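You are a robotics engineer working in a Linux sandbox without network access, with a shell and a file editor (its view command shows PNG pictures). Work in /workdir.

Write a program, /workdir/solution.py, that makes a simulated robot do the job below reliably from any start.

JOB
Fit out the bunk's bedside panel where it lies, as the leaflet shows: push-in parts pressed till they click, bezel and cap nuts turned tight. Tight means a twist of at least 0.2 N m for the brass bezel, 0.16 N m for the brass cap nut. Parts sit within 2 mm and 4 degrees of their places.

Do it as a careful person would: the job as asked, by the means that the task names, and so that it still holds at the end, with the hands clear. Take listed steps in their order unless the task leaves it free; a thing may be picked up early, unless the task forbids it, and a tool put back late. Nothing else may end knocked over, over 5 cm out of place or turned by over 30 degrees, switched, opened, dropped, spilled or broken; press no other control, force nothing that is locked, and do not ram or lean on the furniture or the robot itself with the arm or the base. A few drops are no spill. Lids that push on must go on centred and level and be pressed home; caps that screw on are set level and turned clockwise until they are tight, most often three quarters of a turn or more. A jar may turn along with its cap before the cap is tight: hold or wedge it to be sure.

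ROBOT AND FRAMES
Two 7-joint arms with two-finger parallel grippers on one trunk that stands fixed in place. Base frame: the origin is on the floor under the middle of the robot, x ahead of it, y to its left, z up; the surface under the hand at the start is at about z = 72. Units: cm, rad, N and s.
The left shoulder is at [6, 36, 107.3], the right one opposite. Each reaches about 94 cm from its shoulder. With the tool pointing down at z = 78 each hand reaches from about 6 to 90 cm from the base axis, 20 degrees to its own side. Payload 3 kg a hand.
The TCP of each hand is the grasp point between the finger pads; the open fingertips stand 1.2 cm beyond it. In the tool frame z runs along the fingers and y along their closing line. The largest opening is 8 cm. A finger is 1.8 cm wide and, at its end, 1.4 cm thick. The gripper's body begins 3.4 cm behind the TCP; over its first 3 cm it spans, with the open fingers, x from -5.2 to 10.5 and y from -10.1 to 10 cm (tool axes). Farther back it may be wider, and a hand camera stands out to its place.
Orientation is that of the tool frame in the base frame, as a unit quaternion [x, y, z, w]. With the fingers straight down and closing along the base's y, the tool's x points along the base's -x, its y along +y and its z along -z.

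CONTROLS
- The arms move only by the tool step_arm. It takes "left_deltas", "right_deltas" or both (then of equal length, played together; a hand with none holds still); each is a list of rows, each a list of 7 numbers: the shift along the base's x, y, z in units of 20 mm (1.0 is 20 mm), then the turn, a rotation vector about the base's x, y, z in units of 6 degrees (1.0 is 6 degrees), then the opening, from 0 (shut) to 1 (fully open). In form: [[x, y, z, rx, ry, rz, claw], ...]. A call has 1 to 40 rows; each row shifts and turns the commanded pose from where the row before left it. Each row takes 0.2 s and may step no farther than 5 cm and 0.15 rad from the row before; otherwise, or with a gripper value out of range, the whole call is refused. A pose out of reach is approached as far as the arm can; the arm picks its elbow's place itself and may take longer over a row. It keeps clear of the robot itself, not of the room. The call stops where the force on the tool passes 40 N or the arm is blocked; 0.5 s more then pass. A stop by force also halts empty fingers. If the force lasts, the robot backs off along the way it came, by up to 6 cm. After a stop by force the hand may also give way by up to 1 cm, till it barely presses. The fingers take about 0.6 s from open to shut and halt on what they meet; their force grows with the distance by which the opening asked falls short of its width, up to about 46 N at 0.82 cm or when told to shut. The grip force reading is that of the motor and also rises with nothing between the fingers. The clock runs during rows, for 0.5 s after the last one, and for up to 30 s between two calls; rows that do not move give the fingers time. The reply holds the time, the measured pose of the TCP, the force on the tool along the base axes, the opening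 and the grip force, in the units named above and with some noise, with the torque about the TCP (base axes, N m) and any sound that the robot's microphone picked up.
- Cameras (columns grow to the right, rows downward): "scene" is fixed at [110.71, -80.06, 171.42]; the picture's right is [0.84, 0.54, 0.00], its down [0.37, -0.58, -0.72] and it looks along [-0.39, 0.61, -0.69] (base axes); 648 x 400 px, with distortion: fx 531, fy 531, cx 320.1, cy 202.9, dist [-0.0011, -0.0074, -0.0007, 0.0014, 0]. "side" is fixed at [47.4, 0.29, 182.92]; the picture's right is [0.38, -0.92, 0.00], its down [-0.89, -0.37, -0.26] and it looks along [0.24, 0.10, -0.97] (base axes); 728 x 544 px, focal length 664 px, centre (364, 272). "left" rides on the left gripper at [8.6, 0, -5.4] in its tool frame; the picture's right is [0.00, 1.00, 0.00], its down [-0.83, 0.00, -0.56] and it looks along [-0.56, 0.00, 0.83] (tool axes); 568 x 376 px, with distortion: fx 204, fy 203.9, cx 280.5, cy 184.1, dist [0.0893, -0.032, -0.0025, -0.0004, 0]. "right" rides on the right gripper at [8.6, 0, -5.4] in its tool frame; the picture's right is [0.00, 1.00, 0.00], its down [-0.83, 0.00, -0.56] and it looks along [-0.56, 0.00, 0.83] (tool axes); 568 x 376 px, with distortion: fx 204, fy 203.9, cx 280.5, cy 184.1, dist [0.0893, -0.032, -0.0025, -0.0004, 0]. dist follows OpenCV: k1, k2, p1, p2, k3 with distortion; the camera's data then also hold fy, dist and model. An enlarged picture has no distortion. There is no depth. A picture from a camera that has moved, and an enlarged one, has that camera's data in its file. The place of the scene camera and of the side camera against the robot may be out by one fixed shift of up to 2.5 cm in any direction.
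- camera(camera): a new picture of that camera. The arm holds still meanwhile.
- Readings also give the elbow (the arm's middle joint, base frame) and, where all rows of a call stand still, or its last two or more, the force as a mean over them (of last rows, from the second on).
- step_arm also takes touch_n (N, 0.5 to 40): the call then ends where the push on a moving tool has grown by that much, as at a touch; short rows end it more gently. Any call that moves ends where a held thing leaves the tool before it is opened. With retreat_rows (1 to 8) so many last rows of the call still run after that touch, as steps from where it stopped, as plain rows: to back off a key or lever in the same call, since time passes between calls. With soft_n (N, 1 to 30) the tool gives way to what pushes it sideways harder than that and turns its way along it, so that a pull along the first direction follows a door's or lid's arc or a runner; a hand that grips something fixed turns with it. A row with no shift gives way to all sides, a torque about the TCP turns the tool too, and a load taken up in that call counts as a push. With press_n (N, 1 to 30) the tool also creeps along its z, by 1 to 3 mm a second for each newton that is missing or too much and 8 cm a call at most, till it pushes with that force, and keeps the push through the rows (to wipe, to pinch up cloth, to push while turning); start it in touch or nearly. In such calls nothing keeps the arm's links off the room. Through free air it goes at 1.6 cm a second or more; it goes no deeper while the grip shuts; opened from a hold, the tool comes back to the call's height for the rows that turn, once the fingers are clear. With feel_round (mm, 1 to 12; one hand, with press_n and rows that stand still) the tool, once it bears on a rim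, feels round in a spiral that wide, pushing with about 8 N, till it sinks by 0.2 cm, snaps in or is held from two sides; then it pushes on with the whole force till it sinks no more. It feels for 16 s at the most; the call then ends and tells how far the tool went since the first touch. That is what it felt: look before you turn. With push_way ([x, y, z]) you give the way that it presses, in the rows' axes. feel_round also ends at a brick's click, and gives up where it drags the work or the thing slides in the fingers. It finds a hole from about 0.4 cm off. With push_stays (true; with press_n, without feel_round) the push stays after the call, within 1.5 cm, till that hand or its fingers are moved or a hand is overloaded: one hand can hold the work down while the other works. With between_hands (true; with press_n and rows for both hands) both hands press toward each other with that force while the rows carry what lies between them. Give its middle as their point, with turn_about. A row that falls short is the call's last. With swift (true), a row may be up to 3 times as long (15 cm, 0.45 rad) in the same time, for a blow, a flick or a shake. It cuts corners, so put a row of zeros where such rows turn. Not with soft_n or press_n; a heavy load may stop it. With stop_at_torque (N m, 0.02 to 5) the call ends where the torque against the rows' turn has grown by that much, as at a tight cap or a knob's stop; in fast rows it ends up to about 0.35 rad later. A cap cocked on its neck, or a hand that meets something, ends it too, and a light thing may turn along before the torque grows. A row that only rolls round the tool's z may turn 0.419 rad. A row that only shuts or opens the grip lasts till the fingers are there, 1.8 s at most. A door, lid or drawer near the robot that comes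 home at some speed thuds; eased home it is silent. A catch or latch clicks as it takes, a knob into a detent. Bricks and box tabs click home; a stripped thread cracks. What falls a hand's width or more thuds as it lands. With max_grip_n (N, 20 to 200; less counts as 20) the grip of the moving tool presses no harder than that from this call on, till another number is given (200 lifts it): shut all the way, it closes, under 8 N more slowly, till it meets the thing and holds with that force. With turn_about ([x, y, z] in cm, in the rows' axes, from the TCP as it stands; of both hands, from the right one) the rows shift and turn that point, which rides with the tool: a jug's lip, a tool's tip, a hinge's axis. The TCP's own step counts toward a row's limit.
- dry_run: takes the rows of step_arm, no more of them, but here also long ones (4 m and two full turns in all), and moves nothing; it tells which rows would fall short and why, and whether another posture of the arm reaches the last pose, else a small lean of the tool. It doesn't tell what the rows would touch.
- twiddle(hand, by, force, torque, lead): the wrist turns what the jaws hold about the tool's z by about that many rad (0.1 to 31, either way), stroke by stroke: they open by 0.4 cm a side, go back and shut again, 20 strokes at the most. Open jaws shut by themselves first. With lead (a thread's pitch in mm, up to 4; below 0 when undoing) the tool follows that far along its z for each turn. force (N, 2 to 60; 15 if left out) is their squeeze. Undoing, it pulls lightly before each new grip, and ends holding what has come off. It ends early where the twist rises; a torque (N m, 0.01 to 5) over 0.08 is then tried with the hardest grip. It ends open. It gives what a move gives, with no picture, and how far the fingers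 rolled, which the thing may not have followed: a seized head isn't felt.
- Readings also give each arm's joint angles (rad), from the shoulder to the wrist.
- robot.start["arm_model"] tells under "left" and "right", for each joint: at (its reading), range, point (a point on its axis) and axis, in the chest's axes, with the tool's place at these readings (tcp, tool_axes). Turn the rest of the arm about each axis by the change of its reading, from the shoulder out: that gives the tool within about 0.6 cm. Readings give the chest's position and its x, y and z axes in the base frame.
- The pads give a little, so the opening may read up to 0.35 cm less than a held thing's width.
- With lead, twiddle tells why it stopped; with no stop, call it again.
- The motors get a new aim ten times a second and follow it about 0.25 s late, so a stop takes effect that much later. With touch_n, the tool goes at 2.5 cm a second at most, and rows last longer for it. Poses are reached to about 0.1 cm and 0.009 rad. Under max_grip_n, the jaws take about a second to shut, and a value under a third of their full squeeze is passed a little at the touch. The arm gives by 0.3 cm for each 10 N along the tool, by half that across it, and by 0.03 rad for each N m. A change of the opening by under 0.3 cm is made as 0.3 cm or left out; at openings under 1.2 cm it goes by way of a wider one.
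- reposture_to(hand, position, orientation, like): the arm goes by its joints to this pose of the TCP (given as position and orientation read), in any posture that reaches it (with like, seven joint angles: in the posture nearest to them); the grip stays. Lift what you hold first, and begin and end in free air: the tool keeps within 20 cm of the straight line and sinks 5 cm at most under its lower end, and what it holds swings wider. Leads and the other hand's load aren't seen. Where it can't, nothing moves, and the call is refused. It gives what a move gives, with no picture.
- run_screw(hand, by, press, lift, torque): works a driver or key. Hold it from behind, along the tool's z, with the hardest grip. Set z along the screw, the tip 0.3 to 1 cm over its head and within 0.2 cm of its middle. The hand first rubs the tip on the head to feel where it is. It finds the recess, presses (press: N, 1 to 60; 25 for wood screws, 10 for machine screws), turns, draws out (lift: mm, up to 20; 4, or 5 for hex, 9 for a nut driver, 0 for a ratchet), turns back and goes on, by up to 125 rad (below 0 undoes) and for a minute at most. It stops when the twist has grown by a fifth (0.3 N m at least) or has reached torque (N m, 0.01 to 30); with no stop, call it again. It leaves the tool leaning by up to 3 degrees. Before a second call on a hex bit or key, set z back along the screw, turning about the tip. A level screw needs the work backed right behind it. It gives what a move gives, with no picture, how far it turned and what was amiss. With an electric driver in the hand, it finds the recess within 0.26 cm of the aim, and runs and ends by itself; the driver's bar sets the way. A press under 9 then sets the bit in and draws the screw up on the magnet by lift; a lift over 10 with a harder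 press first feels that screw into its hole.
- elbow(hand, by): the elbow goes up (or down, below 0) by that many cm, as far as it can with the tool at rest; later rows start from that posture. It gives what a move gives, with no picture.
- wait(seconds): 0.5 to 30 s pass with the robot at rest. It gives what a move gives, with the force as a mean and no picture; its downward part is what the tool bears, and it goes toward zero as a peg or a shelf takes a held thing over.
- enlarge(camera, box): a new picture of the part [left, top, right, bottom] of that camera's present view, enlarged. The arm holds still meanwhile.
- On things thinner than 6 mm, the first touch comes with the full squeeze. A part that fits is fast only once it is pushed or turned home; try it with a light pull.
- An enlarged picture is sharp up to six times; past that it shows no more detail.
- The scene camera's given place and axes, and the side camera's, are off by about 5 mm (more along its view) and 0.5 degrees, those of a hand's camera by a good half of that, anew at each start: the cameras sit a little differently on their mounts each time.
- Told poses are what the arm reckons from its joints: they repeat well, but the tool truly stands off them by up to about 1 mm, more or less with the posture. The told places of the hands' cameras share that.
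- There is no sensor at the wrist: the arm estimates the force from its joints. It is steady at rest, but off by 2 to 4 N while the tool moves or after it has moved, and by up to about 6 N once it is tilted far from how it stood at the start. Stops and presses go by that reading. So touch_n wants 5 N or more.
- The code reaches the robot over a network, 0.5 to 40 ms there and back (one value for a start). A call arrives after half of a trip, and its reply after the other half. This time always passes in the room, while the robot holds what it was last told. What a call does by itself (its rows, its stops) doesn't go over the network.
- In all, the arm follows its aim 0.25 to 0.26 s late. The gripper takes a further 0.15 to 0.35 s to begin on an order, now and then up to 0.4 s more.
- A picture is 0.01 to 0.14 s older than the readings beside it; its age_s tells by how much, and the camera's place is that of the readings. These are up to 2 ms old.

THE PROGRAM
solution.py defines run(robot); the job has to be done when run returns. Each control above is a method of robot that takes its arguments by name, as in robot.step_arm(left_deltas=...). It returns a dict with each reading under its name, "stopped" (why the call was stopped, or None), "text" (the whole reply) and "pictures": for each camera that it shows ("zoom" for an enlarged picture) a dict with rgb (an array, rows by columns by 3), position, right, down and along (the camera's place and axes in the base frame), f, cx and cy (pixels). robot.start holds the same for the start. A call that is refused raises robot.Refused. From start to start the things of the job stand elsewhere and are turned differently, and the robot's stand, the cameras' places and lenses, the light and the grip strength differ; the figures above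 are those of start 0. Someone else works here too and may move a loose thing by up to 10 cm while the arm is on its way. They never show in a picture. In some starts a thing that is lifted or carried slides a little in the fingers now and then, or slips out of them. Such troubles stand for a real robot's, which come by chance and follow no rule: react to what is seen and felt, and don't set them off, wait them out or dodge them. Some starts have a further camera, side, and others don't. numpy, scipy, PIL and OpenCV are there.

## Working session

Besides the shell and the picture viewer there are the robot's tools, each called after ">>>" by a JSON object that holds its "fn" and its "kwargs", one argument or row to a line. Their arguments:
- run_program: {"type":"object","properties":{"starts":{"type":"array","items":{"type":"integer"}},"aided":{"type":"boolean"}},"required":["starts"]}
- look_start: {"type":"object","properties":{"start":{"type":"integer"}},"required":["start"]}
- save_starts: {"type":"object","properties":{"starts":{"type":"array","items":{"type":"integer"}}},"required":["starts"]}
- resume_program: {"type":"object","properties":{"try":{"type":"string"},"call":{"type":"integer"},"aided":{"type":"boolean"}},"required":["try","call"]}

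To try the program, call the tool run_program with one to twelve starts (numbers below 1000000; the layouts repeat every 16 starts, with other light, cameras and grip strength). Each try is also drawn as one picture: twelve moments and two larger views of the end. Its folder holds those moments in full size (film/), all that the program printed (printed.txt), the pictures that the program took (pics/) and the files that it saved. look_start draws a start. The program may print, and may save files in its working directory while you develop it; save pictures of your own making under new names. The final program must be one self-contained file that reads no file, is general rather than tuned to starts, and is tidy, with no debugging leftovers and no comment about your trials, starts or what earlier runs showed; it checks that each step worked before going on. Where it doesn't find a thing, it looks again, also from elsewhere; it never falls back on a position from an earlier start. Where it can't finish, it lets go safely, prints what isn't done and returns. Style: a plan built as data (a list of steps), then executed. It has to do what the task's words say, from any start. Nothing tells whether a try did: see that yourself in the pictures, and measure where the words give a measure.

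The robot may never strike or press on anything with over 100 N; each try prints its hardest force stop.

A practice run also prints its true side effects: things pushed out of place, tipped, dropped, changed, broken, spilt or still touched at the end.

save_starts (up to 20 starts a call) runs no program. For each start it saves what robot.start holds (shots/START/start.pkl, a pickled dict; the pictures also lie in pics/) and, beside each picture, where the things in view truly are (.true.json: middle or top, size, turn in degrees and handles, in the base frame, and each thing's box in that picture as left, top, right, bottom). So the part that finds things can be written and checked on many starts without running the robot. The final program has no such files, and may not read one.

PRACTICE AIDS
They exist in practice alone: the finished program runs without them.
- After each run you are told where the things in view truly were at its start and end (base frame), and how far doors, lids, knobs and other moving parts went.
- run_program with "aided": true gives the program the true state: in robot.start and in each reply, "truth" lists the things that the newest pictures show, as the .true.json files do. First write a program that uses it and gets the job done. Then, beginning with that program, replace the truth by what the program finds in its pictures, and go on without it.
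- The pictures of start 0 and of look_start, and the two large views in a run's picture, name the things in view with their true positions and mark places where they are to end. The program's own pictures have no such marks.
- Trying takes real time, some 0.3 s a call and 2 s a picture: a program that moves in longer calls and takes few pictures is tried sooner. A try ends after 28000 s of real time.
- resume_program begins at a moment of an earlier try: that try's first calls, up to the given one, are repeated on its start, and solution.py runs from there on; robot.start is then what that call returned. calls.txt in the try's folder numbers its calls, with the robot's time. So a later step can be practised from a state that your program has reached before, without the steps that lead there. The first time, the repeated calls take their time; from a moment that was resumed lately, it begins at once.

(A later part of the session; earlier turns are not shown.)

```bash
cd /workdir && sed -n 1,520p solution.py
```

```text
"""Fits out the bunk's bedside panel.

PLAN lists the parts in the leaflet's order, each with its seat and the way in which it is made fast. The panel and
the parts are found by fitting their shapes to the pictures of the hands' cameras. For each step a planner picks the
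arm, the grip and any places where the part is put down to be gripped anew. A step counts as done once the part is
seen in its seat and its click was heard or its torque reached; after a trouble the part is looked for again.
Lengths are in cm, angles in degrees unless they come from the robot, and poses are 4 x 4 matrices.
"""
import itertools
import re
from contextlib import suppress
from dataclasses import dataclass, field, replace
from functools import cache, cached_property

import cv2
import numpy as np
from scipy.spatial.transform import Rotation

# ---------------------------------------------------------------- geometry

X, Y, Z = np.eye(3)


def unit(v):
    v = np.asarray(v, float)
    return v / np.maximum(np.linalg.norm(v, axis=-1, keepdims=True), 1e-12)


def norm(v):
    return np.linalg.norm(v, axis=-1)


def turn(axis, degrees):
    """The rotation matrix of a turn about an axis."""
    return cv2.Rodrigues(unit(axis) * np.radians(degrees))[0]


def rotvec(R):
    return Rotation.from_matrix(R).as_rotvec()


def pose(p=(0, 0, 0), R=np.eye(3)):
    T = np.eye(4)
    T[:3, :3], T[:3, 3] = R, p
    return T


def placed(x=0.0, y=0.0, z=0.0, yaw=0.0):
    return pose((x, y, z), turn(Z, yaw))


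def inv(T):
    return pose(-T[:3, :3].T @ T[:3, 3], T[:3, :3].T)


def apply(T, points):
    """Points carried by one pose, or by each of a stack of poses."""
    points = np.asarray(points, float)
    shift = T[..., None, :3, 3] if points.ndim > 1 else T[..., :3, 3]
    return points @ np.swapaxes(T[..., :3, :3], -1, -2) + shift


def shifted(T, d):
    return pose(T[:3, 3] + d, T[:3, :3])


def raised(T, dz):
    return shifted(T, dz * Z)


def turned_about(point, axis, degrees):
    return pose(point, turn(axis, degrees)) @ pose(-point)


def motion(twist):
    """The pose made of a shift and a rotation vector, or a stack of them."""
    twist = np.asarray(twist, float)
    T = np.zeros(twist.shape[:-1] + (4, 4))
    T[..., :3, :3] = Rotation.from_rotvec(twist[..., 3:].reshape(-1, 3)).as_matrix().reshape(T[..., :3, :3].shape)
    T[..., :3, 3], T[..., 3, 3] = twist[..., :3], 1
    return T


def angle_between(a, b):
    return np.degrees(np.arccos(np.clip((unit(a) * unit(b)).sum(-1), -1, 1)))


def heading(v):
    return np.degrees(np.arctan2(v[..., 1], v[..., 0]))


def wrapped(degrees):
    return (degrees + 180) % 360 - 180


def grid(*axes):
    return np.stack(np.meshgrid(*axes, indexing="ij"), -1).reshape(-1, len(axes)).astype(float)


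def spread(low, high, step):
    """Evenly spaced values from low to high, at most a step apart."""
    return np.linspace(low, high, int(np.ceil((high - low) / step - 1e-9)) + 1)


def fractions(length, spacing, least=1):
    n = max(least, int(length / spacing + 0.437))
    return (np.arange(n) + 0.5) / n


def along(a, b, spacing):
    t = fractions(norm(b - a), spacing)[:, None]
    return a + t * (b - a), np.tile(unit(b - a), (len(t), 1))


# ------------------------------------------------------------------ shapes

@dataclass
class Piece:
    """A box or a round piece along z, whose half sizes may taper from z0 to z1."""
    round: bool
    centre: tuple
    z0: float
    z1: float
    low: tuple
    high: tuple
    cut: bool = False
    creases: bool = True

    def half(self, z):
        t = np.clip((z - self.z0) / (self.z1 - self.z0), 0, 1)
        return [a + (b - a) * t for a, b in zip(self.low, self.high)]

    def distance(self, P):
        x, y, z = P[..., 0] - self.centre[0], P[..., 1] - self.centre[1], P[..., 2]
        a, b = self.low if self.low == self.high else self.half(z)
        side = np.hypot(x, y) - a if self.round else np.maximum(np.abs(x) - a, np.abs(y) - b)
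        return np.maximum(side, np.maximum(self.z0 - z, z - self.z1))

    def span(self, origin, ray):
        """Where rays enter the piece and where they leave it."""
        x, y, z = (origin - [*self.centre, self.z0]).T
        dx, dy, dz = ray.T
        height = self.z1 - self.z0
        slopes = [(b - a) / height for a, b in zip(self.low, self.high)]
        walls = [(-dz, z), (dz, height - z)]
        enter, leave = np.full(len(ray), -1e9), np.full(len(ray), 1e9)
        if self.round:
            r, dr = self.low[0] + slopes[0] * z, slopes[0] * dz
            a, b, c = dx * dx + dy * dy - dr * dr + 1e-14, x * dx + y * dy - r * dr, x * x + y * y - r * r
            root = np.sqrt(np.maximum(b * b - a * c, 0))
            first, second = (-b - root) / a, (-b + root) / a
            enter = np.where((a > 0) | (dr > 0), first, enter)
            leave = np.where((a > 0) | (dr < 0), second, leave)
        else:
            for p, d, half, slope in zip((x, y), (dx, dy), self.low, slopes):
                walls += [(side * d - slope * dz, half + slope * z - side * p) for side in (1, -1)]
        for rate, room in walls:
            t = room / (rate + 1e-14)
            enter = np.where(rate <= -1e-14, np.maximum(enter, t), enter)
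            leave = np.where(rate > -1e-14, np.minimum(leave, t), leave)
        return enter, leave

    def corners(self, z):
        a, b = self.half(z)
        return np.array([[a, b, z], [-a, b, z], [-a, -b, z], [a, -b, z]]) + [*self.centre, 0]

    def edges(self, spacing):
        """Points on the piece's edges with their tangents."""
        if self.round:
            for z, r in ((self.z0, self.low[0]), (self.z1, self.high[0])):
                t = 2 * np.pi * fractions(2 * np.pi * r, spacing, 12)
                c, s = np.cos(t), np.sin(t)
                yield np.c_[r * c, r * s, 0 * t + z] + [*self.centre, 0], np.c_[-s, c, 0 * t]
        else:
            low, high = self.corners(self.z0), self.corners(self.z1)
            for i in range(4):
                for a, b in ((low[i - 1], low[i]), (high[i - 1], high[i]), (low[i], high[i])):
                    yield along(a, b, spacing)

    def limbs(self, eye, spacing):
        """Points on the two lines along which a round piece turns away from the eye."""
        r0, r1 = self.low[0], self.high[0]
        e = eye - [*self.centre, self.z0]
        c = (r0 + (r1 - r0) / (self.z1 - self.z0) * e[2]) / max(np.hypot(*e[:2]), 1e-9)
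        if abs(c) < 1:
            for t in np.arctan2(e[1], e[0]) + np.arccos(c) * np.array([1, -1]):
                u = np.array([np.cos(t), np.sin(t), 0])
                yield along(r0 * u + [*self.centre, self.z0], r1 * u + [*self.centre, self.z1], spacing)


def box(sx, sy, z0, z1, at=(0, 0), foot=0.0, **kind):
    """A box; its foot is smaller than its top by `foot` on every side."""
    return Piece(False, at, z0, z1, (sx / 2 - foot, sy / 2 - foot), (sx / 2, sy / 2), **kind)


def disc(r, z0, z1, at=(0, 0), top=None, **kind):
    top = r if top is None else top
    return Piece(True, at, z0, z1, (r, r), (top, top), **kind)


def lathe(*profile, **kind):
    return [disc(r0, z0, z1, top=r1, **kind) for (z0, r0), (z1, r1) in zip(profile, profile[1:])]


class Shape:
    """A rigid thing made of pieces that are added or cut away in their order."""

    def __init__(self, *pieces, spacing=0.2):
        self.pieces, self.spacing = pieces, spacing
        self.corners = np.vstack([p.corners(z) for p in pieces if not p.cut for z in (p.z0, p.z1)])
        self.low, self.high = self.corners.min(0), self.corners.max(0)
        self.middle = (self.low + self.high) / 2
        self.radius = norm(self.high - self.low) / 2

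    @cached_property
    def creases(self):
        """Points on the shape's sharp edges, with their tangents."""
        edges = [e for p in self.pieces if p.creases for e in p.edges(self.spacing)]
        P, D = (np.vstack(part) for part in zip(*edges))
        u = unit(np.cross(D, [0.31, 0.53, 0.79]))
        t = np.linspace(0, 2 * np.pi, 36, endpoint=False)[:, None, None]
        filled = (self.distance(P + 0.02 * (np.cos(t) * u + np.sin(t) * np.cross(D, u))) < 0).mean(0)
        first = np.zeros(len(P), bool)
        first[np.unique(np.round(P, 3) + 0.0, axis=0, return_index=True)[1]] = True
        keep = first & (abs(filled - 0.5) > 0.1) & (abs(filled - 0.5) < 0.45)
        return P[keep], D[keep]

    @cached_property
    def hull(self):
        """Points on the edges of the solid pieces."""
        return np.vstack([P for p in self.pieces if not p.cut for P, _ in p.edges(0.5)])

    def distance(self, P):
        """A signed distance to the surface, below zero inside."""
        d = np.full(P.shape[:-1], 1e3)
        for piece in self.pieces:
            d = np.maximum(d, -piece.distance(P)) if piece.cut else np.minimum(d, piece.distance(P))
        return d

    def outline(self, eye):
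        """Points of all creases and limbs for an eye in the shape's frame, hidden or not."""
        limbs = [e for p in self.pieces if p.round and not p.cut for e in p.limbs(eye, self.spacing)]
        limbs = [(p, d) for p, d in limbs if np.abs(self.distance(p)).max() < 0.01]
        return [np.vstack(part) for part in zip(self.creases, *limbs)]

    def cast(self, origin, ray):
        """How far unit rays go until they meet the shape."""
        origin = np.broadcast_to(origin, ray.shape)
        to_middle = self.middle - origin
        near = (to_middle ** 2).sum(1) - np.maximum((to_middle * ray).sum(1), 0) ** 2 < self.radius ** 2
        spans = [piece.span(origin[near], ray[near]) for piece in self.pieces]
        t = np.array([span[piece.cut] for piece, span in zip(self.pieces, spans)]) + 1e-4
        solid = np.zeros(t.shape, bool)
        for piece, (enter, leave) in zip(self.pieces, spans):
            within = (t > enter) & (t < leave)
            solid = solid & ~within if piece.cut else solid | within
        depth = np.full(len(ray), np.inf)
        depth[near] = np.where(solid & (t > 0), t, np.inf).min(0)
        return depth


@dataclass(eq=False)
class Body:
    """A shape at a pose in the base frame; the pose is None while it is not known."""
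    name: str
    shape: Shape
    colour: str
    pose: np.ndarray = None

    @property
    def middle(self):
        return apply(self.pose, self.shape.middle)

    def at(self, T):
        return Body(self.name, self.shape, self.colour, T)

    def cast(self, origin, ray):
        return self.shape.cast(apply(inv(self.pose), origin), ray @ self.pose[:3, :3])


def apart(a, b):
    """How far two bodies are from each other, seen from above."""
    here, there = (apply(body.pose, body.shape.hull[::3])[:, :2] for body in (a, b))
    return norm(here[:, None] - there).min()


# ---------------------------------------------- the things of the job, in cm

LAMP_AT, SWITCH_AT = (5.0, 10.5), (5.5, -9.0)
MORTISES_AT = (-6.75, 15.0), (-6.75, -5.0)
PEG_HOLES_AT = (-6.2, -10.0), (-6.2, -15.0)
POCKETS = (-3.02, 1.6, 2.4), (-0.21, 2.0, 2.0), (2.9, 2.38, 2.38)
PANEL_HEIGHT = 3.15


def bore(r, z0, z1, at=(0, 0), lead=0.1):
    """A round hole with a lead-in at its top."""
    return [disc(r, z0, z1 - lead, at, cut=True), disc(r, z1 - lead, z1, at, r + lead, cut=True, creases=False)]


def pin(z0, z1, at=(0, 0)):
    return [disc(0.3, z0, z1 - 0.08, at), disc(0.3, z1 - 0.08, z1, at, 0.22)]


def insert(sx, sy, *more):
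    return Shape(box(sx, sy, 0, 0.12, foot=0.12), box(sx, sy, 0.12, 2.9), *more, spacing=0.1)


PANEL = Shape(box(22, 36, -1.9, 0), *bore(2.33, -1.9, 0, LAMP_AT), box(3.54, 9.34, -1.9, 0, SWITCH_AT, cut=True),
              *[box(3.65, 1.045, -1.4, 0, at, cut=True) for at in MORTISES_AT],
              *[piece for at in PEG_HOLES_AT for piece in bore(0.61, -1.4, 0, at)], spacing=0.25)
JIG = Shape(box(25, 4.4, 0, 2.2, (0, 17.4)), box(25, 4.4, 0, 2.2, (0, -17.4)), spacing=1)
RACK = Shape(box(12, 21, 0, 1.9), spacing=0.5)
RACK_SLOTS = {"left ledge bracket": placed(-3, 5, 1.9, -90), "right ledge bracket": placed(-3, -5, 1.9, -90),
              "ledge board": placed(4.5, 0, 0.4, -90)}
BLOCK = Shape(box(5, 9, 0, 1.8), *bore(0.64, 0.4, 1.8, (0, 2.4)), *bore(0.64, 0.4, 1.8, (0, -2.4)))
LEAFLET = Shape(Piece(False, (14.1, 0), 0, 26.5, (14.1, 21.25), (0.05, 21.25)), spacing=1)


@dataclass(eq=False)
class Kind:
    """What a part looks like, how it can lie and how it can be held."""
    shape: Shape
    colour: str
    ups: list           # the directions of its own that can point up when it lies; the usual one first
    pinches: list       # (closing line, points for the TCP), with the widest opening where that is limited
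    round: bool = False
    reversible: bool = False                      # whether it is the same any way up
    alike: list = field(default_factory=list)     # turns after which it fits just as well
    mistakes: list = field(default_factory=list)  # motions after which it only looks nearly the same

    @cached_property
    def rests(self):
        """Its poses on a surface at height 0, with its middle over the origin."""
        rests = []
        for up in unit(self.ups):
            R = turn(np.cross(up, Z) if abs(up[2]) < 1 else X, angle_between(up, Z))
            x, y, _ = R @ self.shape.middle
            rests.append(pose((-x, -y, -(self.shape.hull @ up).min()), R))
        return rests


def turned(shape, colour, heights, ups, offsets=(0, 0.6), end_offsets=(0, 0.4, 0.8)):
    pinches = [(Y, grid(offsets, [0], heights)), (Z, grid(end_offsets, [0], [shape.middle[2]]))]
    return Kind(shape, colour, ups, pinches, round=True)


def boxy(shape, colour, ups, mistakes=()):
    offsets = np.array([-0.9, -0.45, 0, 0.45, 0.9])
    heights = [1.45, 1.8, 2.3, 2.8, 3.3]
    pinches = [(Y, grid(offsets, [0], heights)), (X, grid([0], offsets, heights)),
               (Z, grid(offsets, offsets, [shape.middle[2]]))]
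    return Kind(shape, colour, ups, pinches, mistakes=mistakes)


def bracket(side):
    shape = Shape(box(1.0, 3.6, -1.4, -1.25, foot=0.12), box(1.0, 3.6, -1.25, 0), box(1.8, 6.5, 0, 5),
                  box(0.7, 1.09, 0, 5, (0.55 * side, -2), cut=True), disc(0.3, 5, 7, (0, 2)))
    pinches = [(X, grid([0], [-0.4, 0.4], [2.5, 3.8, 4.5])), (Y, grid([-0.85, 0, 0.85], [0], [2.5, 3.8, 4.5]))]
    return Kind(shape, "wood", [Z, X, -X, Y, -Y], pinches)


def holed(top, *pieces, depth, room):
    holes = [box(a + room, b + room, top - depth, top, (x, 0), cut=True) for x, a, b in POCKETS]
    return Shape(*pieces, *holes)


def flipped(z):
    return pose(2 * z * Z, turn(X, 180))


HALF_TURN = [placed(yaw=180)]
KINDS = {
    "light can": turned(
        Shape(disc(2.18, 0, 0.12, top=2.3), disc(2.3, 0.12, 2.4), disc(2.85, 2.4, 2.7), disc(2.3, 2.7, 3.8),
              disc(2.12, 2.0, 3.7, cut=True, creases=False), disc(2.12, 3.7, 3.8, cut=True)),
        "black", [1.4, 1.9, 2.5, 3.0, 3.5, 3.8, 4.1], [Z, -Z, (1, 0, 0.24)]),
    "lamp module": turned(
        Shape(*lathe((0, 1.88), (0.12, 2.0), (2.66, 2.0), (2.78, 1.88)), disc(1.6, 2.78, 2.805), disc(0.68, 2.805, 2.83)),
        "metal", [-0.2, 0.6, 1.4, 2.0, 2.6, 3.1], [Z, -Z, X]),
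    "opal lens": turned(
        Shape(disc(2.3, 0, 1.11), disc(2.3, 1.11, 1.3, top=0.8, creases=False), disc(2.12, 0, 0.8, cut=True)),
        "white", [-0.6, -0.3, 0.55, 1.4, 1.55, 1.7], [Z, -Z, X]),
    "brass bezel": turned(
        Shape(disc(2.9, 0, 2.62), disc(2.9, 2.62, 2.97, top=2.7), disc(2.45, 0, 2.7, cut=True),
              disc(1.89, 2.7, 2.97, cut=True)),
        "brass", [0.4, 1.2, 1.8, 2.3], [Z, -Z, X]),
    "dimmer knob": turned(
        Shape(disc(1.1, 0, 1.37), disc(1.1, 1.37, 1.57, top=0.98), disc(0.3, 0, 1.0, cut=True), spacing=0.1),
        "black", [-0.2, 0.15, 0.8, 1.4, 1.7], [Z, -Z, X]),
    "brass cap nut": turned(
        Shape(*lathe((0, 0.8), (0.25, 0.8), (0.4, 1.25), (1.39, 1.25)),
              *lathe((1.39, 1.25), (1.62, 0.95), (1.76, 0.55), (1.8, 0.15), creases=False),
              *lathe((0, 0.4), (0.09, 0.31), (1.2, 0.31), cut=True), spacing=0.1),
        "brass", [0.0, 0.35, 0.9, 1.4, 1.7], [Z, -Z, X]),
    "peg": turned(
        Shape(disc(0.48, 0, 0.12, top=0.6, creases=False), disc(0.6, 0.12, 1.4), disc(0.9, 1.4, 1.8, top=0.88),
              *lathe((1.8, 0.88), (2.4, 0.68), (3.2, 0.6), (4.2, 0.53), (5.4, 0.53), creases=False),
              disc(0.53, 5.4, 5.7, top=1.1, creases=False), disc(1.1, 5.7, 6.2),
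              *lathe((6.2, 1.1), (6.47, 0.78), (6.6, 0.35), creases=False), spacing=0.12),
        "brown", [4.0, 5.9, 6.3], [(1, 0, 0.05), Z], (0, 0.45, 0.7, 0.95), (0.5, 0.8, 1.05)),
    "rocker insert": boxy(
        insert(1.6, 2.4, box(1.17, 1.8, 2.9, 3.13), Piece(False, (0, 0), 2.96, 3.13, (0.585, 0), (0.585, 0.9), cut=True)),
        "white", [X, Z, -Z, Y], [flipped(1.5)]),
    "charging insert": boxy(
        insert(2.0, 2.0, *[box(0.93, 0.33, 2.87, 2.9, (0, y), cut=True) for y in (-0.4, 0.4)]),
        "blue", [X, Z, -Z, Y], [flipped(1.45), placed(yaw=90)]),
    "dimmer insert": boxy(
        insert(2.36, 2.36, *pin(2.9, 3.9)), "black", [X, Z], [flipped(1.45)]),
    "mounting frame": Kind(
        holed(3.4, box(9.3, 3.5, 0, 0.12, foot=0.12), box(9.3, 3.5, 0.12, 2.65),
              box(10.6, 4.4, 2.65, 3.4), depth=2.0, room=0.05),
        "orange", [Z, -Z, (0, 1, 0.17), (0, -1, 0.17), (1, 0, 0.245), (-1, 0, 0.245)],
        [(Y, grid([-3.5, -1.5, 0, 1.5, 3.5], [0], [0.4, 1.5, 2.4, 3.2, 4.05])),
         (Z, grid([-1.6, 1.3], [-1.5, 0, 1.5], [1.7])), (X, grid([4.7], [-0.3, -0.15, 0, 0.15, 0.3], [3.6, 3.9]), 0.7)]),
    "switch cover": Kind(
        holed(1.17, box(11.6, 5.2, 0, 1.17), box(10.75, 4.55, 0, 0.89, cut=True), depth=0.28, room=0.17),
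        "brass", [Z, -Z, X, -X],
        [(Y, grid([-3.5, -1.5, 0, 1.5, 3.5], [0], [-0.6, -0.3, 1.4, 1.55, 1.7])),
         (X, grid([5.0], [-0.3, -0.15, 0, 0.15, 0.3], [1.45, 1.7]), 0.7)]),
    "left ledge bracket": bracket(1),
    "right ledge bracket": bracket(-1),
    "ledge board": Kind(
        Shape(box(19.3, 1.0, 0, 5.0), spacing=0.25), "wood", [Z, Y, X],
        [(Y, grid([-7, -2.5, 0, 2.5, 7], [0], [2.5, 3.5, 4.3])), (Z, grid([-7, 0, 7], [-1.15, -0.9, 0.9, 1.15], [2.5]))],
        reversible=True, alike=HALF_TURN),
    "book bar": Kind(
        Shape(box(22.4, 1.8, 0, 1.0), *bore(0.34, 0, 1, (10, 0)), *bore(0.34, 0, 1, (-10, 0))),
        "brown", [Z, Y],
        [(Y, grid([-9, -7, -5, -3, 0, 3, 5, 7, 9], [0], [-0.4, 0.5, 1.4, 1.6])),
         (Z, grid([-10.5, -9, -6, -3, 0, 3, 6, 9, 10.5], [-1.3, -0.7, 0, 0.7, 1.3], [0.5]))],
        reversible=True, alike=HALF_TURN),
}


# ----------------------------------------------------------------- the plan

@dataclass
class Step:
    """One part to fit. Poses and points are in the panel's frame, whose origin is the middle of its top."""
    part: str
    seat: np.ndarray    # the part's pose when it is home
    travel: float       # how far it goes from first entering until it is home
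    how: str = "click"  # "click", "lay" or "screw"
    hold: float = 0.0   # how far it has to be in before it may be let go
    press: tuple = None  # its height where fingertips can press it home, and their opening for that
    torque: float = 0.0
    pitch: float = 0.0  # mm


def seat(at, z, dx=0.0, dy=0.0):
    return placed(at[0] + dx, at[1] + dy, z, -90)


PLAN = [
    Step("mounting frame", seat(SWITCH_AT, -2.65), 2.65, hold=1.2, press=(3.4, 2.4)),
    Step("light can", seat(LAMP_AT, -2.4), 2.4, hold=1.2, press=(3.8, 3.0)),
    Step("rocker insert", seat(SWITCH_AT, -1.25, dy=3.02), 2.0, hold=1.0, press=(2.9, 0)),
    Step("charging insert", seat(SWITCH_AT, -1.25, dy=0.21), 2.0, hold=1.0, press=(2.9, 0)),
    Step("dimmer insert", seat(SWITCH_AT, -1.25, dy=-2.9), 2.0, hold=1.0, press=(2.9, 1.25)),
    Step("lamp module", seat(LAMP_AT, -0.4), 1.8, hold=1.0, press=(2.8, 0)),
    Step("switch cover", seat(SWITCH_AT, 0.0), 0.9, hold=0.5, press=(1.17, 2.9)),
    Step("opal lens", seat(LAMP_AT, 1.6), 0.8, "lay", hold=0.4, press=(1.3, 0)),
    Step("dimmer knob", seat(SWITCH_AT, 1.7, dy=-2.9), 0.95, hold=0.5, press=(1.57, 0)),
    Step("brass bezel", seat(LAMP_AT, 0.3), 2.4, "screw", hold=2.1, torque=0.2, pitch=2.0),
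    Step("left ledge bracket", seat(MORTISES_AT[0], 0.0), 1.4, hold=0.9, press=(5, 0)),
    Step("right ledge bracket", seat(MORTISES_AT[1], 0.0), 1.4, hold=0.9, press=(5, 0)),
    Step("ledge board", seat((-8.75, 5.0), 0.0), 5.0, "lay", hold=3.0, press=(5, 0)),
    Step("book bar", seat((-4.75, 5.0), 5.0), 2.0, "lay", hold=1.2, press=(1.0, 0)),
    Step("brass cap nut", seat(MORTISES_AT[0], 6.0, dx=2.0), 1.0, "screw", hold=0.27, torque=0.16, pitch=1.0),
    Step("brass cap nut", seat(MORTISES_AT[1], 6.0, dx=2.0), 1.0, "screw", hold=0.27, torque=0.16, pitch=1.0),
    Step("peg", seat(PEG_HOLES_AT[0], -1.4), 1.4, hold=0.8, press=(6.6, 0)),
    Step("peg", seat(PEG_HOLES_AT[1], -1.4), 1.4, hold=0.8, press=(6.6, 0)),
]


# ------------------------------------------------------------------ seeing

MOUNT = pose((8.6, 0, -5.4), np.array([Y, unit([-0.8276, 0, -0.5614]), unit([-0.5614, 0, 0.8276])]).T)
FINGER = [(Shape(box(1.9, 1.55, -0.7, 1.25)), pose((0, 0.72, 0))),
          (Shape(box(2.2, 1.15, -1.4, 1.2)), pose((0, 1.65, -1.55), turn(X, 29))),
          (Shape(box(2.4, 2.0, -3.6, -2.2)), pose((0, 1.95, 0)))]
PALM = Shape(box(4.6, 20.4, -10.5, -3.3))

# Log of red to green, of blue to green and of green, against the table's: the mean, then the spread.
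HUES = {"table": ((0.0, 0.0, -0.1), (0.04, 0.035, 0.5)), "black": ((0.15, 0.12, -0.8), (0.05, 0.05, 0.5)),
        "white": ((0.16, 0.08, 0.5), (0.05, 0.05, 0.35)), "wood": ((0.3, -0.14, 0.3), (0.05, 0.05, 0.4)),
        "brown": ((0.37, -0.03, -0.15), (0.06, 0.05, 0.35)), "brass": ((0.33, -0.65, 0.0), (0.1, 0.25, 0.6)),
        "orange": ((0.8, -0.45, -0.3), (0.2, 0.25, 0.6)), "blue": ((-0.15, 0.5, -0.4), (0.13, 0.16, 0.6))}
# How far a hue in the picture speaks for a thing of a colour; hues that are not named speak against it.
SHOWS = {"black": {"black": 1, "white": -0.3}, "white": {"white": 1, "black": 0.2},
         "metal": {"white": 1, "brass": 1, "wood": 0.5, "black": 0.2, "table": -0.1},
         "wood": {"wood": 1, "brown": 0.3, "brass": 0}, "brown": {"brown": 1, "wood": -0.2, "black": -0.3},
         "brass": {"brass": 1, "wood": 0.3, "white": 0}, "orange": {"orange": 1, "brown": 0},
         "blue": {"blue": 1, "black": 0}, "table": {"table": 1},
         "rack": {"black": 1, "wood": 0.3, "brown": 0.3, "white": 0, "brass": 0},
         "panel": {"wood": 1, "white": 0, "brown": 0, "brass": 0},
         "paper": {"white": 1, "wood": 0.5, "black": 0.5, "brown": 0.3, "brass": 0.3}}
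SPEAKS = {colour: np.array([hues.get(hue, -1) for hue in HUES], np.float32) for colour, hues in SHOWS.items()}


def camera_pose(picture):
    axes = np.array([picture["right"], picture["down"], picture["along"]]).T
    return pose(picture["position"], Rotation.from_matrix(axes).as_matrix())


def sample(image, uv):
    uv = uv.astype(np.float32)
    return cv2.remap(image, uv[..., 0], uv[..., 1], cv2.INTER_LINEAR, borderMode=cv2.BORDER_REPLICATE)


class View:
    """A picture of a hand's camera, with the place of the hand and of its fingers."""

    def __init__(self, picture, arm):
        self.arm, self.rgb, self.focal = arm, picture["rgb"], picture["f"]
        self.centre = np.array([picture["cx"] - 0.5, picture["cy"]])
        self.size = np.array(self.rgb.shape[1::-1])
        self.tool = shifted(camera_pose(picture) @ inv(MOUNT), arm.told_offset)
        sides = [self.tool @ pose(R=turn(Z, a)) @ pose(arm.opening / 2 * Y) for a in (0, 180)]
```

```bash
cd /workdir && sed -n 521,1000p solution.py
```

```text
        self.hand = [Body("hand", shape, "hand", side @ T) for side in sides for shape, T in FINGER]
        self.hand.append(Body("hand", PALM, "hand", self.tool))

    @property
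    def camera(self):
        return self.tool @ self.arm.mount

    @property
    def eye(self):
        return self.camera[:3, 3]

    def pixel(self, P):
        """The pixels of points given in the camera's frame."""
        return P[..., :2] / np.maximum(P[..., 2:], 0.1) * self.focal + self.centre

    def project(self, P):
        return self.pixel(apply(inv(self.camera), P))

    def within(self, uv, margin=4):
        return ((uv > margin) & (uv < self.size - 1 - margin)).all(-1)

    def rays(self, uv):
        return unit(np.c_[(uv - self.centre) / self.focal, np.ones(len(uv))]) @ self.camera[:3, :3].T

    def on_level(self, uv, z):
        """Where the rays of pixels meet a height."""
        rays = self.rays(np.atleast_2d(uv))
        return self.eye + rays * (z - self.eye[2]) / np.minimum(rays[:, 2:], -1e-3)

    def scale(self, P):
        """Pixels to the centimetre at a point."""
        return self.focal / max(apply(inv(self.camera), P)[2], 3.0)

    def sees(self, P, bodies):
        """Which points lie in the picture with nothing before them."""
        seen = self.within(self.project(P))
        rays, reach = unit(P - self.eye), norm(P - self.eye)
        for body in [*bodies, *self.hand]:
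            if seen.any():
                seen[seen] = body.cast(self.eye, rays[seen]) > reach[seen] - 0.05
        return seen

    @cached_property
    def levels(self):
        """The picture at full, half, quarter and eighth size."""
        images = [self.rgb.astype(np.float32)]
        for _ in range(3):
            images.append(cv2.pyrDown(images[-1]))
        return [cv2.GaussianBlur(images[0], (0, 0), 1.0), *images[1:]]

    @cached_property
    def grain(self):
        """The steps in colour that noise and texture alone make, at each level."""
        return [0.5 + np.median(norm(image[1:] - image[:-1])) for image in self.levels]

    @cached_property
    def flows(self):
        """How clearly an edge runs at each pixel, as a vector of twice the angle of its normal."""
        flows = []
        for image, grain in zip(self.levels, self.grain):
            gy, gx = np.gradient(image, axis=(0, 1))
            flow = np.dstack([(gx * gx - gy * gy).sum(2), (2 * gx * gy).sum(2)])
            flow /= (gx * gx + gy * gy).sum(2, keepdims=True) + (4 * grain) ** 2
            flows.append(cv2.GaussianBlur(flow, (0, 0), 0.7))
        return flows

    @cached_property
    def hues(self):
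        """How likely each hue is at each pixel of the half-size picture."""
        r, g, b = np.moveaxis(np.log((self.levels[1] / self.arm.table_rgb + 0.07) / 1.07), 2, 0)
        features = np.dstack([r - g, b - g, g])
        odds = np.dstack([(1 + (((features - mean) / sigma) ** 2).sum(2) / 6) ** -4.5 / np.prod(sigma)
                          for mean, sigma in HUES.values()])
        return (odds / odds.sum(2, keepdims=True)).astype(np.float32)

    def seek(self, uv, normal, blur):
        """For points on edges: how far along its normal each finds an edge, and how clear that is."""
        level = int(np.clip(np.log2(blur / 2.5), 0, 3))
        size, steps = 2 ** level, np.arange(-2.5 * blur / 2 ** level - 1.5, 2.5 * blur / 2 ** level + 1.6, 0.5)
        line = uv[:, None] / size + steps[:, None] * normal[:, None]
        tangent = normal[:, None, ::-1] * [1, -1]
        profile = sum(sample(self.levels[level], line + k * tangent) for k in (-2, -1, 0, 1, 2)) / 5
        slope = norm(profile[:, 2:] - profile[:, :-2])
        before, here, after, steps = slope[:, :-2], slope[:, 1:-1], slope[:, 2:], steps[2:-2]
        peaks = here * (here >= before) * (here > after)
        best = np.arange(len(uv)), np.argmax(np.sqrt(peaks) * np.exp(-0.5 * (steps * size / blur) ** 2), 1)
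        bend = np.minimum(before[best] - 2 * here[best] + after[best], -1e-6)
        offset = size * (steps[best[1]] + np.clip(0.25 * (before[best] - after[best]) / bend, -0.5, 0.5))
        return offset, np.clip((peaks[best] / self.grain[level] - 1.0) / 2.5, 0, 1)


class Edges:
    """The edges of some bodies that a view should show, in the camera's frame."""

    def __init__(self, view, bodies, others):
        points, tangents = [], []
        for body in bodies:
            P, D = body.shape.outline(apply(inv(body.pose), view.eye))
            points.append(apply(body.pose, P))
            tangents.append(D @ body.pose[:3, :3].T * body.shape.spacing)
        P, D = np.vstack(points), np.vstack(tangents)
        seen = view.sees(P, [*bodies, *others])
        self.view, self.points, self.ends = view, P[seen], P[seen] + 0.01 * D[seen]

    def project(self, to_camera):
        """Pixels, normals and lengths in the picture."""
        uv = self.view.pixel(apply(to_camera, self.points))
        step = self.view.pixel(apply(to_camera, self.ends)) - uv
        return uv, unit(step[..., ::-1] * [-1, 1]), 100 * norm(step)


@dataclass
class Fit:
    """How bodies have to move to lie on the edges in some pictures, and how well they then do."""
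    move: np.ndarray
    twist: np.ndarray
    length: float       # pixels of edge that should show
    found: float        # pixels of edge that do
    doubt: np.ndarray   # what is left of the spread of the twist

    @property
    def quality(self):
        return self.found / (self.length + 20)

    @property
    def evidence(self):
        return self.found - 0.35 * self.length


def twist_spread(shift, degrees):
    return np.r_[np.broadcast_to(shift, 3), np.radians(np.broadcast_to(degrees, 3))] + 1e-6


class Fitter:
    """Moves bodies together, by a twist in a given frame, until their edges lie on those of the pictures.

    With twelve spreads instead of six, the camera's mount is fitted as well.
    """

    def __init__(self, views, bodies, others, frame, sigma):
        self.views, self.bodies, self.others, self.frame, self.sigma = views, bodies, others, frame, sigma
        self.scale = max(view.scale(frame[:3, 3]) for view in views)
        self.lever = min(max(body.shape.radius for body in bodies), 12.0)

    def move(self, twist):
        return self.frame @ motion(twist[..., :6]) @ inv(self.frame)

    def to_camera(self, view, twist, since):
        camera = view.camera @ motion(twist[6:]) if len(self.sigma) > 6 else view.camera
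        return inv(camera) @ self.move(twist) @ inv(self.move(since))

    def edges(self, twist):
        bodies = [body.at(self.move(twist) @ body.pose) for body in self.bodies]
        return [e for e in (Edges(view, bodies, self.others) for view in self.views) if len(e.points)]

    def unsure(self, sigma):
        """How many pixels edges may be off at such a spread."""
        return self.scale * np.hypot(sigma[:3].max(), 0.7 * self.lever * sigma[3:6].max())

    def settle(self, twist, blur):
        """Least squares on the nearest edges, looked for ever more narrowly."""
        blurs = np.r_[np.geomspace(np.clip(blur, 2, 30), 1.5, 7), 1.5, 1.5]
        steps = 1e-4 * np.eye(len(twist))
        for i, blur in enumerate(blurs):
            if i % 3 == 0:
                since, edges = twist, self.edges(twist)
            normal, side, length, found = np.diag(self.sigma ** -2), -twist / self.sigma ** 2, 0, 0
            for edge in edges:
                uv, n, pixels = edge.project(self.to_camera(edge.view, twist, since))
                offset, clear = edge.view.seek(uv, n, blur)
                moved = np.array([self.to_camera(edge.view, twist + step, since) for step in steps])
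                J = ((edge.view.pixel(apply(moved, edge.points)) - uv) * n).sum(2) / 1e-4
                weight = clear * np.minimum(pixels / (3 * blur), 1) / (1 + (offset / (0.7 * blur)) ** 2) ** 2
                weight *= 60 / (60 + weight.sum())  # errors along one edge are not independent
                normal = normal + J * weight @ J.T / blur ** 2
                side = side + J @ (weight * offset) / blur ** 2
                length += pixels.sum()
                found += (pixels * clear * np.exp(-0.5 * (offset / 1.3) ** 2)).sum()
            twist = twist + np.linalg.solve(normal, side)
        return Fit(self.move(twist), twist, length, found, np.sqrt(np.diag(np.linalg.inv(normal))))

    def flow(self, edges, twists, blur):
        """How well the edges run along those of the pictures for each of many twists."""
        level, total = int(np.clip(np.log2(blur / 1.5), 0, 3)), 0
        for edge in edges:
            to_camera = inv(edge.view.camera)
            _, n, pixels = edge.project(to_camera)
            some = slice(None, None, len(n) // 200 + 1)
            uv = edge.view.pixel(apply(to_camera @ self.move(twists), edge.points[some]))
            wanted = np.c_[n[:, 0] ** 2 - n[:, 1] ** 2, 2 * n[:, 0] * n[:, 1]] * pixels[:, None]
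            total = total + (sample(edge.view.flows[level], uv / 2 ** level) * wanted[some]).sum((1, 2))
        return total + np.zeros(len(twists))

    def guesses(self, count=3):
        """The most promising of many twists drawn from the spread."""
        random, edges = np.random.default_rng(0), self.edges(np.zeros(6))
        blur, sigma = self.unsure(self.sigma) / 3, self.sigma * 1.3
        twists = random.normal(size=(1500, 6)) * sigma
        scores, best = self.flow(edges, twists, blur), []
        for _ in range(count):
            twist = twists[np.argmax(scores)]
            scores[norm((twists - twist)[:, :3] / sigma[:3]) < 0.7] = -np.inf
            for shrink in (3, 6):
                near = twist + random.normal(size=(250, 6)) * sigma / shrink
                twist = near[np.argmax(self.flow(edges, near, blur * 2 / shrink))]
            best.append(twist)
        return best

    def best(self):
        blur = self.unsure(self.sigma)
        fits = [self.settle(np.zeros(len(self.sigma)), blur)]
        if len(self.sigma) == 6 and blur > 3:
            fits += [self.settle(twist, blur / 4) for twist in self.guesses()]
        return max(fits, key=lambda fit: fit.evidence - 0.01 * fit.length * ((fit.twist / self.sigma) ** 2).sum() / 2)


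# --------------------------------------------------- what is known to be where

@dataclass(eq=False)
class Part(Body):
    kind: Kind = None
    step: Step = None  # the step of the plan in which it was fitted
    doubts: float = 0.0  # how much speaks for each of the ways in which it may have been mistaken
    failures: list = field(default_factory=list)  # the tool's poses in which gripping it failed
    last_seen: np.ndarray = None
    former: np.ndarray = None  # its pose before it was last taken up
    examined: bool = False  # whether its pose was found from several sides

    @property
    def fitted(self):
        return self.step is not None

    def forget(self):
        if self.pose is not None:
            self.last_seen, self.pose, self.doubts, self.examined = self.middle, None, 0.0, False


class World:
    def __init__(self):
        self.table_z = 72.0
        self.panel = Body("panel", PANEL, "panel")
        self.leaflet = Body("leaflet", LEAFLET, "paper")
        self.rack, self.block = Body("rack", RACK, "rack"), Body("peg block", BLOCK, "black")
        self.jig = Body("jig", JIG, "black")
        self.parts = [Part(step.part, KINDS[step.part].shape, KINDS[step.part].colour, kind=KINDS[step.part])
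                      for step in PLAN]

    @property
    def fixtures(self):
        return [b for b in (self.panel, self.jig, self.rack, self.block, self.leaflet) if b.pose is not None]

    def bodies(self, but=()):
        return [b for b in self.fixtures + self.parts if b.pose is not None and b not in but]

    def loose(self, name=None):
        return [p for p in self.parts if not p.fitted and name in (None, p.name)]

    def set_panel(self, T):
        self.panel.pose, self.jig.pose = T, raised(T, -PANEL_HEIGHT)
        self.table_z = self.jig.pose[2, 3]


class Scan:
    """A view held against the bodies that are known: what it shows that they do not explain."""

    def __init__(self, view, world, but=()):
        self.view, self.world, self.known = view, world, world.bodies(but)
        rows, columns = view.hues.shape[:2]
        self.uv = 2 * grid(range(rows), range(columns))[:, ::-1]
        rays = view.rays(self.uv)
        depths = np.array([(world.table_z - view.eye[2]) / np.minimum(rays[:, 2], -1e-3)]
                          + [body.cast(view.eye, rays) for body in self.known + view.hand])
        self.depth = depths.min(0).reshape(rows, columns).astype(np.float32)
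        self.hits = view.eye + self.depth[..., None] * rays.reshape(rows, columns, 3)
        label = depths.argmin(0).reshape(rows, columns)
        colours = ["table"] + [body.colour for body in self.known + view.hand]
        pixels = view.focal / np.median(self.depth) / 2
        self.kernel = np.ones((2 * int(0.2 * pixels + 1) + 1,) * 2, np.uint8)
        self.blind = self.grown(label > len(self.known))
        expected = np.zeros(view.hues.shape, bool)
        for colour in set(colours) - {"hand"}:
            expected |= self.grown(np.equal(colours, colour)[label])[..., None] & (SPEAKS[colour] > 0)
        for i, body in enumerate(self.known, 1):
            if body is world.leaflet:
                self.blind |= self.grown(label == i)
            if body is world.panel:
                walls = (label == i) & (self.hits[..., 2] < body.pose[2, 3] - 0.15)
                self.blind |= walls
                expected[self.stray_edges(~self.grown(walls | (label != i), 4))] = False
        self.odd = view.hues * ~expected * ~self.blind[..., None]
        self.open_table = label == 0

    def stray_edges(self, plain):
        """The patches between edges that show on a plain surface: something lies there, though of the same colour."""
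        edges = self.grown(plain & (norm(self.view.flows[1]) > 0.5)).astype(np.uint8)
        for outline in cv2.findContours(edges, cv2.RETR_EXTERNAL, cv2.CHAIN_APPROX_SIMPLE)[0]:
            cv2.fillConvexPoly(edges, cv2.convexHull(outline), 1)
        return plain & (edges > 0)

    def grown(self, mask, times=1):
        return cv2.dilate(mask.astype(np.uint8), self.kernel, iterations=times) > 0

    @cached_property
    def on_table(self):
        """The pixels that show the table or what stands on it."""
        x, y = self.hits[..., 0], self.hits[..., 1]
        green = (self.view.hues[..., 0] > 0.8) & (x > 35) & (x < 120) & (abs(y) < 90) & ~self.blind
        _, label, stats, _ = cv2.connectedComponentsWithStats(green.astype(np.uint8), connectivity=4)
        large = green & (stats[label, cv2.CC_STAT_AREA] > 0.1 * stats[1:, cv2.CC_STAT_AREA].max(initial=0))
        mask = (~self.open_table).astype(np.uint8)
        if large.any():
            cv2.fillConvexPoly(mask, cv2.convexHull(cv2.findNonZero(large.astype(np.uint8))), 1)
        return cv2.erode(mask, np.ones((3, 3), np.uint8)) > 0

    def blobs(self, colours):
        """Unexplained patches that things of these colours could make, the largest first."""
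        found = []
        for hue in {hue for colour in colours for hue in np.flatnonzero(SPEAKS[colour] == 1)[:1]}:
            mask = (self.odd[..., hue] > 0.5) & self.on_table
            closed = cv2.morphologyEx(mask.astype(np.uint8), cv2.MORPH_CLOSE, self.kernel)
            label = cv2.connectedComponents(closed)[1]
            for i in np.unique(label[cv2.erode(closed, None) > 0]):  # thinner ones are fringes along edges
                where = (label == i) & mask
                area = ((2 * self.depth[where] / self.view.focal) ** 2).sum()
                if area > 0.9:
                    found.append(Blob(hue, area, self.uv[where.ravel()], self.hits[where]))
        return sorted(found, key=lambda blob: -blob.area)

    def silhouette(self, body, count=700):
        """Points that fill a body's outline, points just around it, and the area that each stands for."""
        uv = self.view.project(apply(body.pose, body.shape.corners))
        step = np.sqrt(np.prod(np.ptp(uv, axis=0)) / count)
        us, vs = (np.arange(low - 2 * step, high + 2 * step, step) for low, high in zip(uv.min(0), uv.max(0)))
        rays = self.view.rays(grid(us, vs))
        depth = body.cast(self.view.eye, rays).reshape(len(us), len(vs)).astype(np.float32)
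        inside = np.isfinite(depth)
        beside = cv2.erode(np.minimum(depth, 1e4), np.ones((5, 5), np.uint8))
        around = (beside < 1e3) & (cv2.dilate(inside.astype(np.uint8), np.ones((3, 3), np.uint8)) == 0)
        return (self.view.eye + rays[inside.ravel()] * depth[inside, None],
                self.view.eye + rays[around.ravel()] * beside[around, None],
                (step / self.view.scale(body.middle)) ** 2)

    def support(self, colour):
        """For each pixel: how it speaks for a thing of that colour, how much of it is new, and its depth."""
        speaks = SPEAKS[colour]
        new = self.odd @ np.maximum(speaks, 0) * self.on_table
        return np.dstack([new + self.view.hues @ np.minimum(speaks, 0) * ~self.blind, new, self.depth])

    def read(self, support, P):
        """For points that nothing known hides: how their pixels speak for a thing, and how much of them is new."""
        uv = self.view.project(P)
        speaks, new, depth = np.moveaxis(sample(support, uv / 2), 2, 0)
        seen = self.view.within(uv, 0) & (norm(P - self.view.eye) < depth + 0.3)
        return speaks * seen, new * seen, seen

    def cover(self, body, support, shifts=np.zeros((1, 3)), count=700):
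        """For each shift of a body: the area that speaks for it, the area in sight, and the whole area."""
        inside, around, area = self.silhouette(body, count)
        speaks, new, seen = self.read(support, np.vstack([inside, around])[None] + shifts[:, None])
        n = len(inside)
        score = speaks[:, :n].sum(1) - 0.5 * new[:, n:].sum(1)
        return score * area, seen[:, :n].sum(1) * area, n * area

    def shows(self, part):
        """Whether a part is at its place, or None where too little of that place is in sight."""
        if not self.view.within(self.view.project(part.middle)):
            return None
        inside = self.silhouette(part)[0]
        seen = self.view.sees(inside, [body for body in self.known if body is not part])
        if seen.mean() < 0.7:
            return None
        speaks = self.view.hues @ np.maximum(SPEAKS[part.colour], 0)
        return sample(speaks, self.view.project(inside[seen])[None] / 2).mean() > 0.2


@dataclass
class Blob:
    hue: int
    area: float
    uv: np.ndarray
    behind: np.ndarray  # the points of the known surfaces that its pixels hide

    @property
    def middle(self):
        return self.behind.mean(0)

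    def levels(self, world):
        """The heights of the surfaces that it may lie on."""
        tops = [world.panel.pose[2, 3]] + [b.pose[2, 3] + b.shape.high[2] for b in (world.rack, world.block)]
        shares = [(np.abs(self.behind[:, 2] - z) < 0.03).mean() for z in tops]
        return [z for z, share in zip([*tops, world.table_z], [*shares, 1.2 - sum(shares)]) if share > 0.3]


@dataclass
class Match:
    name: str
    pose: np.ndarray
    score: float
    cover: float = 0.0
    quality: float = 0.0
    in_sight: float = 0.0

    @property
    def good(self):
        return self.quality > 0.4 and self.cover > (0.1 if self.quality > 0.7 else 0.25) and self.in_sight > 0.55


def best_of(matches):
    return max(matches, key=lambda match: match.score, default=None)


def settle_lying(views, body, others, shift=0.2, degrees=3.0, lift=0.04, lean=0.3):
    """Fits a body that lies on a level surface."""
    frame = pose(body.middle)
    return Fitter(views, [body], others, frame, twist_spread((shift, shift, lift), (lean, lean, degrees))).best()


def candidates(scan, blob, name):
    """The best few ways in which a kind of part covers a blob."""
    kind, view = KINDS[name], scan.view
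    support, found = scan.support(kind.colour), []
    for z, rest in itertools.product(blob.levels(scan.world), kind.rests):
        spots = view.on_level(blob.uv, z + apply(rest, kind.shape.middle)[2])[:, :2]
        centre = spots.mean(0)
        reach = np.clip(np.ptp(spots, axis=0) / 2 - 0.3 * kind.shape.radius, 0.8, 5)
        step = max(0.27, np.sqrt(np.prod(reach) / 40))
        shifts = grid(*[spread(-r, r, step) for r in reach], [0])
        spins = kind.round and abs(rest[2, 2]) > 0.99
        yaws = [0] if spins else np.arange(0, 360, 15 if kind.shape.radius < 4 else 6)
        ways = []
        for yaw in yaws:
            body = Body(name, kind.shape, kind.colour, placed(*centre, z, yaw) @ rest)
            scores = scan.cover(body, support, shifts, 250)[0]
            ways.append((scores.max(), yaw, shifted(body.pose, shifts[scores.argmax()])))
        for _ in range(4):
            if ways:
                score, yaw, T = max(ways, key=lambda way: way[0])
                found.append(Match(name, T, score))
                ways = [way for way in ways if abs(wrapped(way[1] - yaw)) > 60]
    return found


def judged(scans, name, T, *spreads):
    """A kind of part fitted by its edges from a pose on, with a score of edges and colour together."""
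    kind, views = KINDS[name], [scan.view for scan in scans]
    body = Body(name, kind.shape, kind.colour, T)
    fit = settle_lying(views, body, scans[0].known, *spreads)
    body.pose = fit.move @ T
    if len(views) > 1:  # they agree only to about a millimetre, so each may shift that far by itself
        fits = [settle_lying([view], body, scans[0].known, 0.06, 0.3, 0.06, 0.3) for view in views]
        fit = replace(fit, length=sum(each.length for each in fits), found=sum(each.found for each in fits))
    area, seen, whole = np.mean([np.hstack(scan.cover(body, scan.support(kind.colour))) for scan in scans], 0)
    usual = angle_between(body.pose[2, :3], kind.rests[0][2, :3]) < 20
    hull = apply(body.pose, body.shape.hull)
    sunk = max(-min(other.shape.distance(apply(inv(other.pose), hull)).min() for other in scans[0].known) - 0.3, 0)
    score = fit.evidence / sum(view.scale(body.middle) for view in views) + 1.5 * area + 1.0 * usual
    return Match(name, body.pose, score - 2 * sunk * body.shape.radius, area / (seen + 0.1), fit.quality,
                 seen / (whole + 0.1))


def identify(scan, blob, names):
    """The kind of part and the pose that explain a blob best."""
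    found = [match for name in names if SPEAKS[KINDS[name].colour][blob.hue] == 1
             for match in candidates(scan, blob, name)]
    tried = []
    for match in sorted(found, key=lambda match: -match.score):
        first = all(other.name != match.name for other in tried)
        if match.score > 0.4 and len(tried) < 14 and (first or match.score > 0.7 * tried[0].score):
            tried.append(match)
    return best_of(judged([scan], match.name, match.pose, 0.25, 5.0) for match in tried)


DIRECTIONS = Rotation.random(300, 0).apply(Z)


@cache
def sketches(shape, count=64):
    """For eyes in many directions: points on the edges that they see, and the stretch of edge that each stands for."""
    found = []
    for eye in shape.middle + 17 * DIRECTIONS:
```

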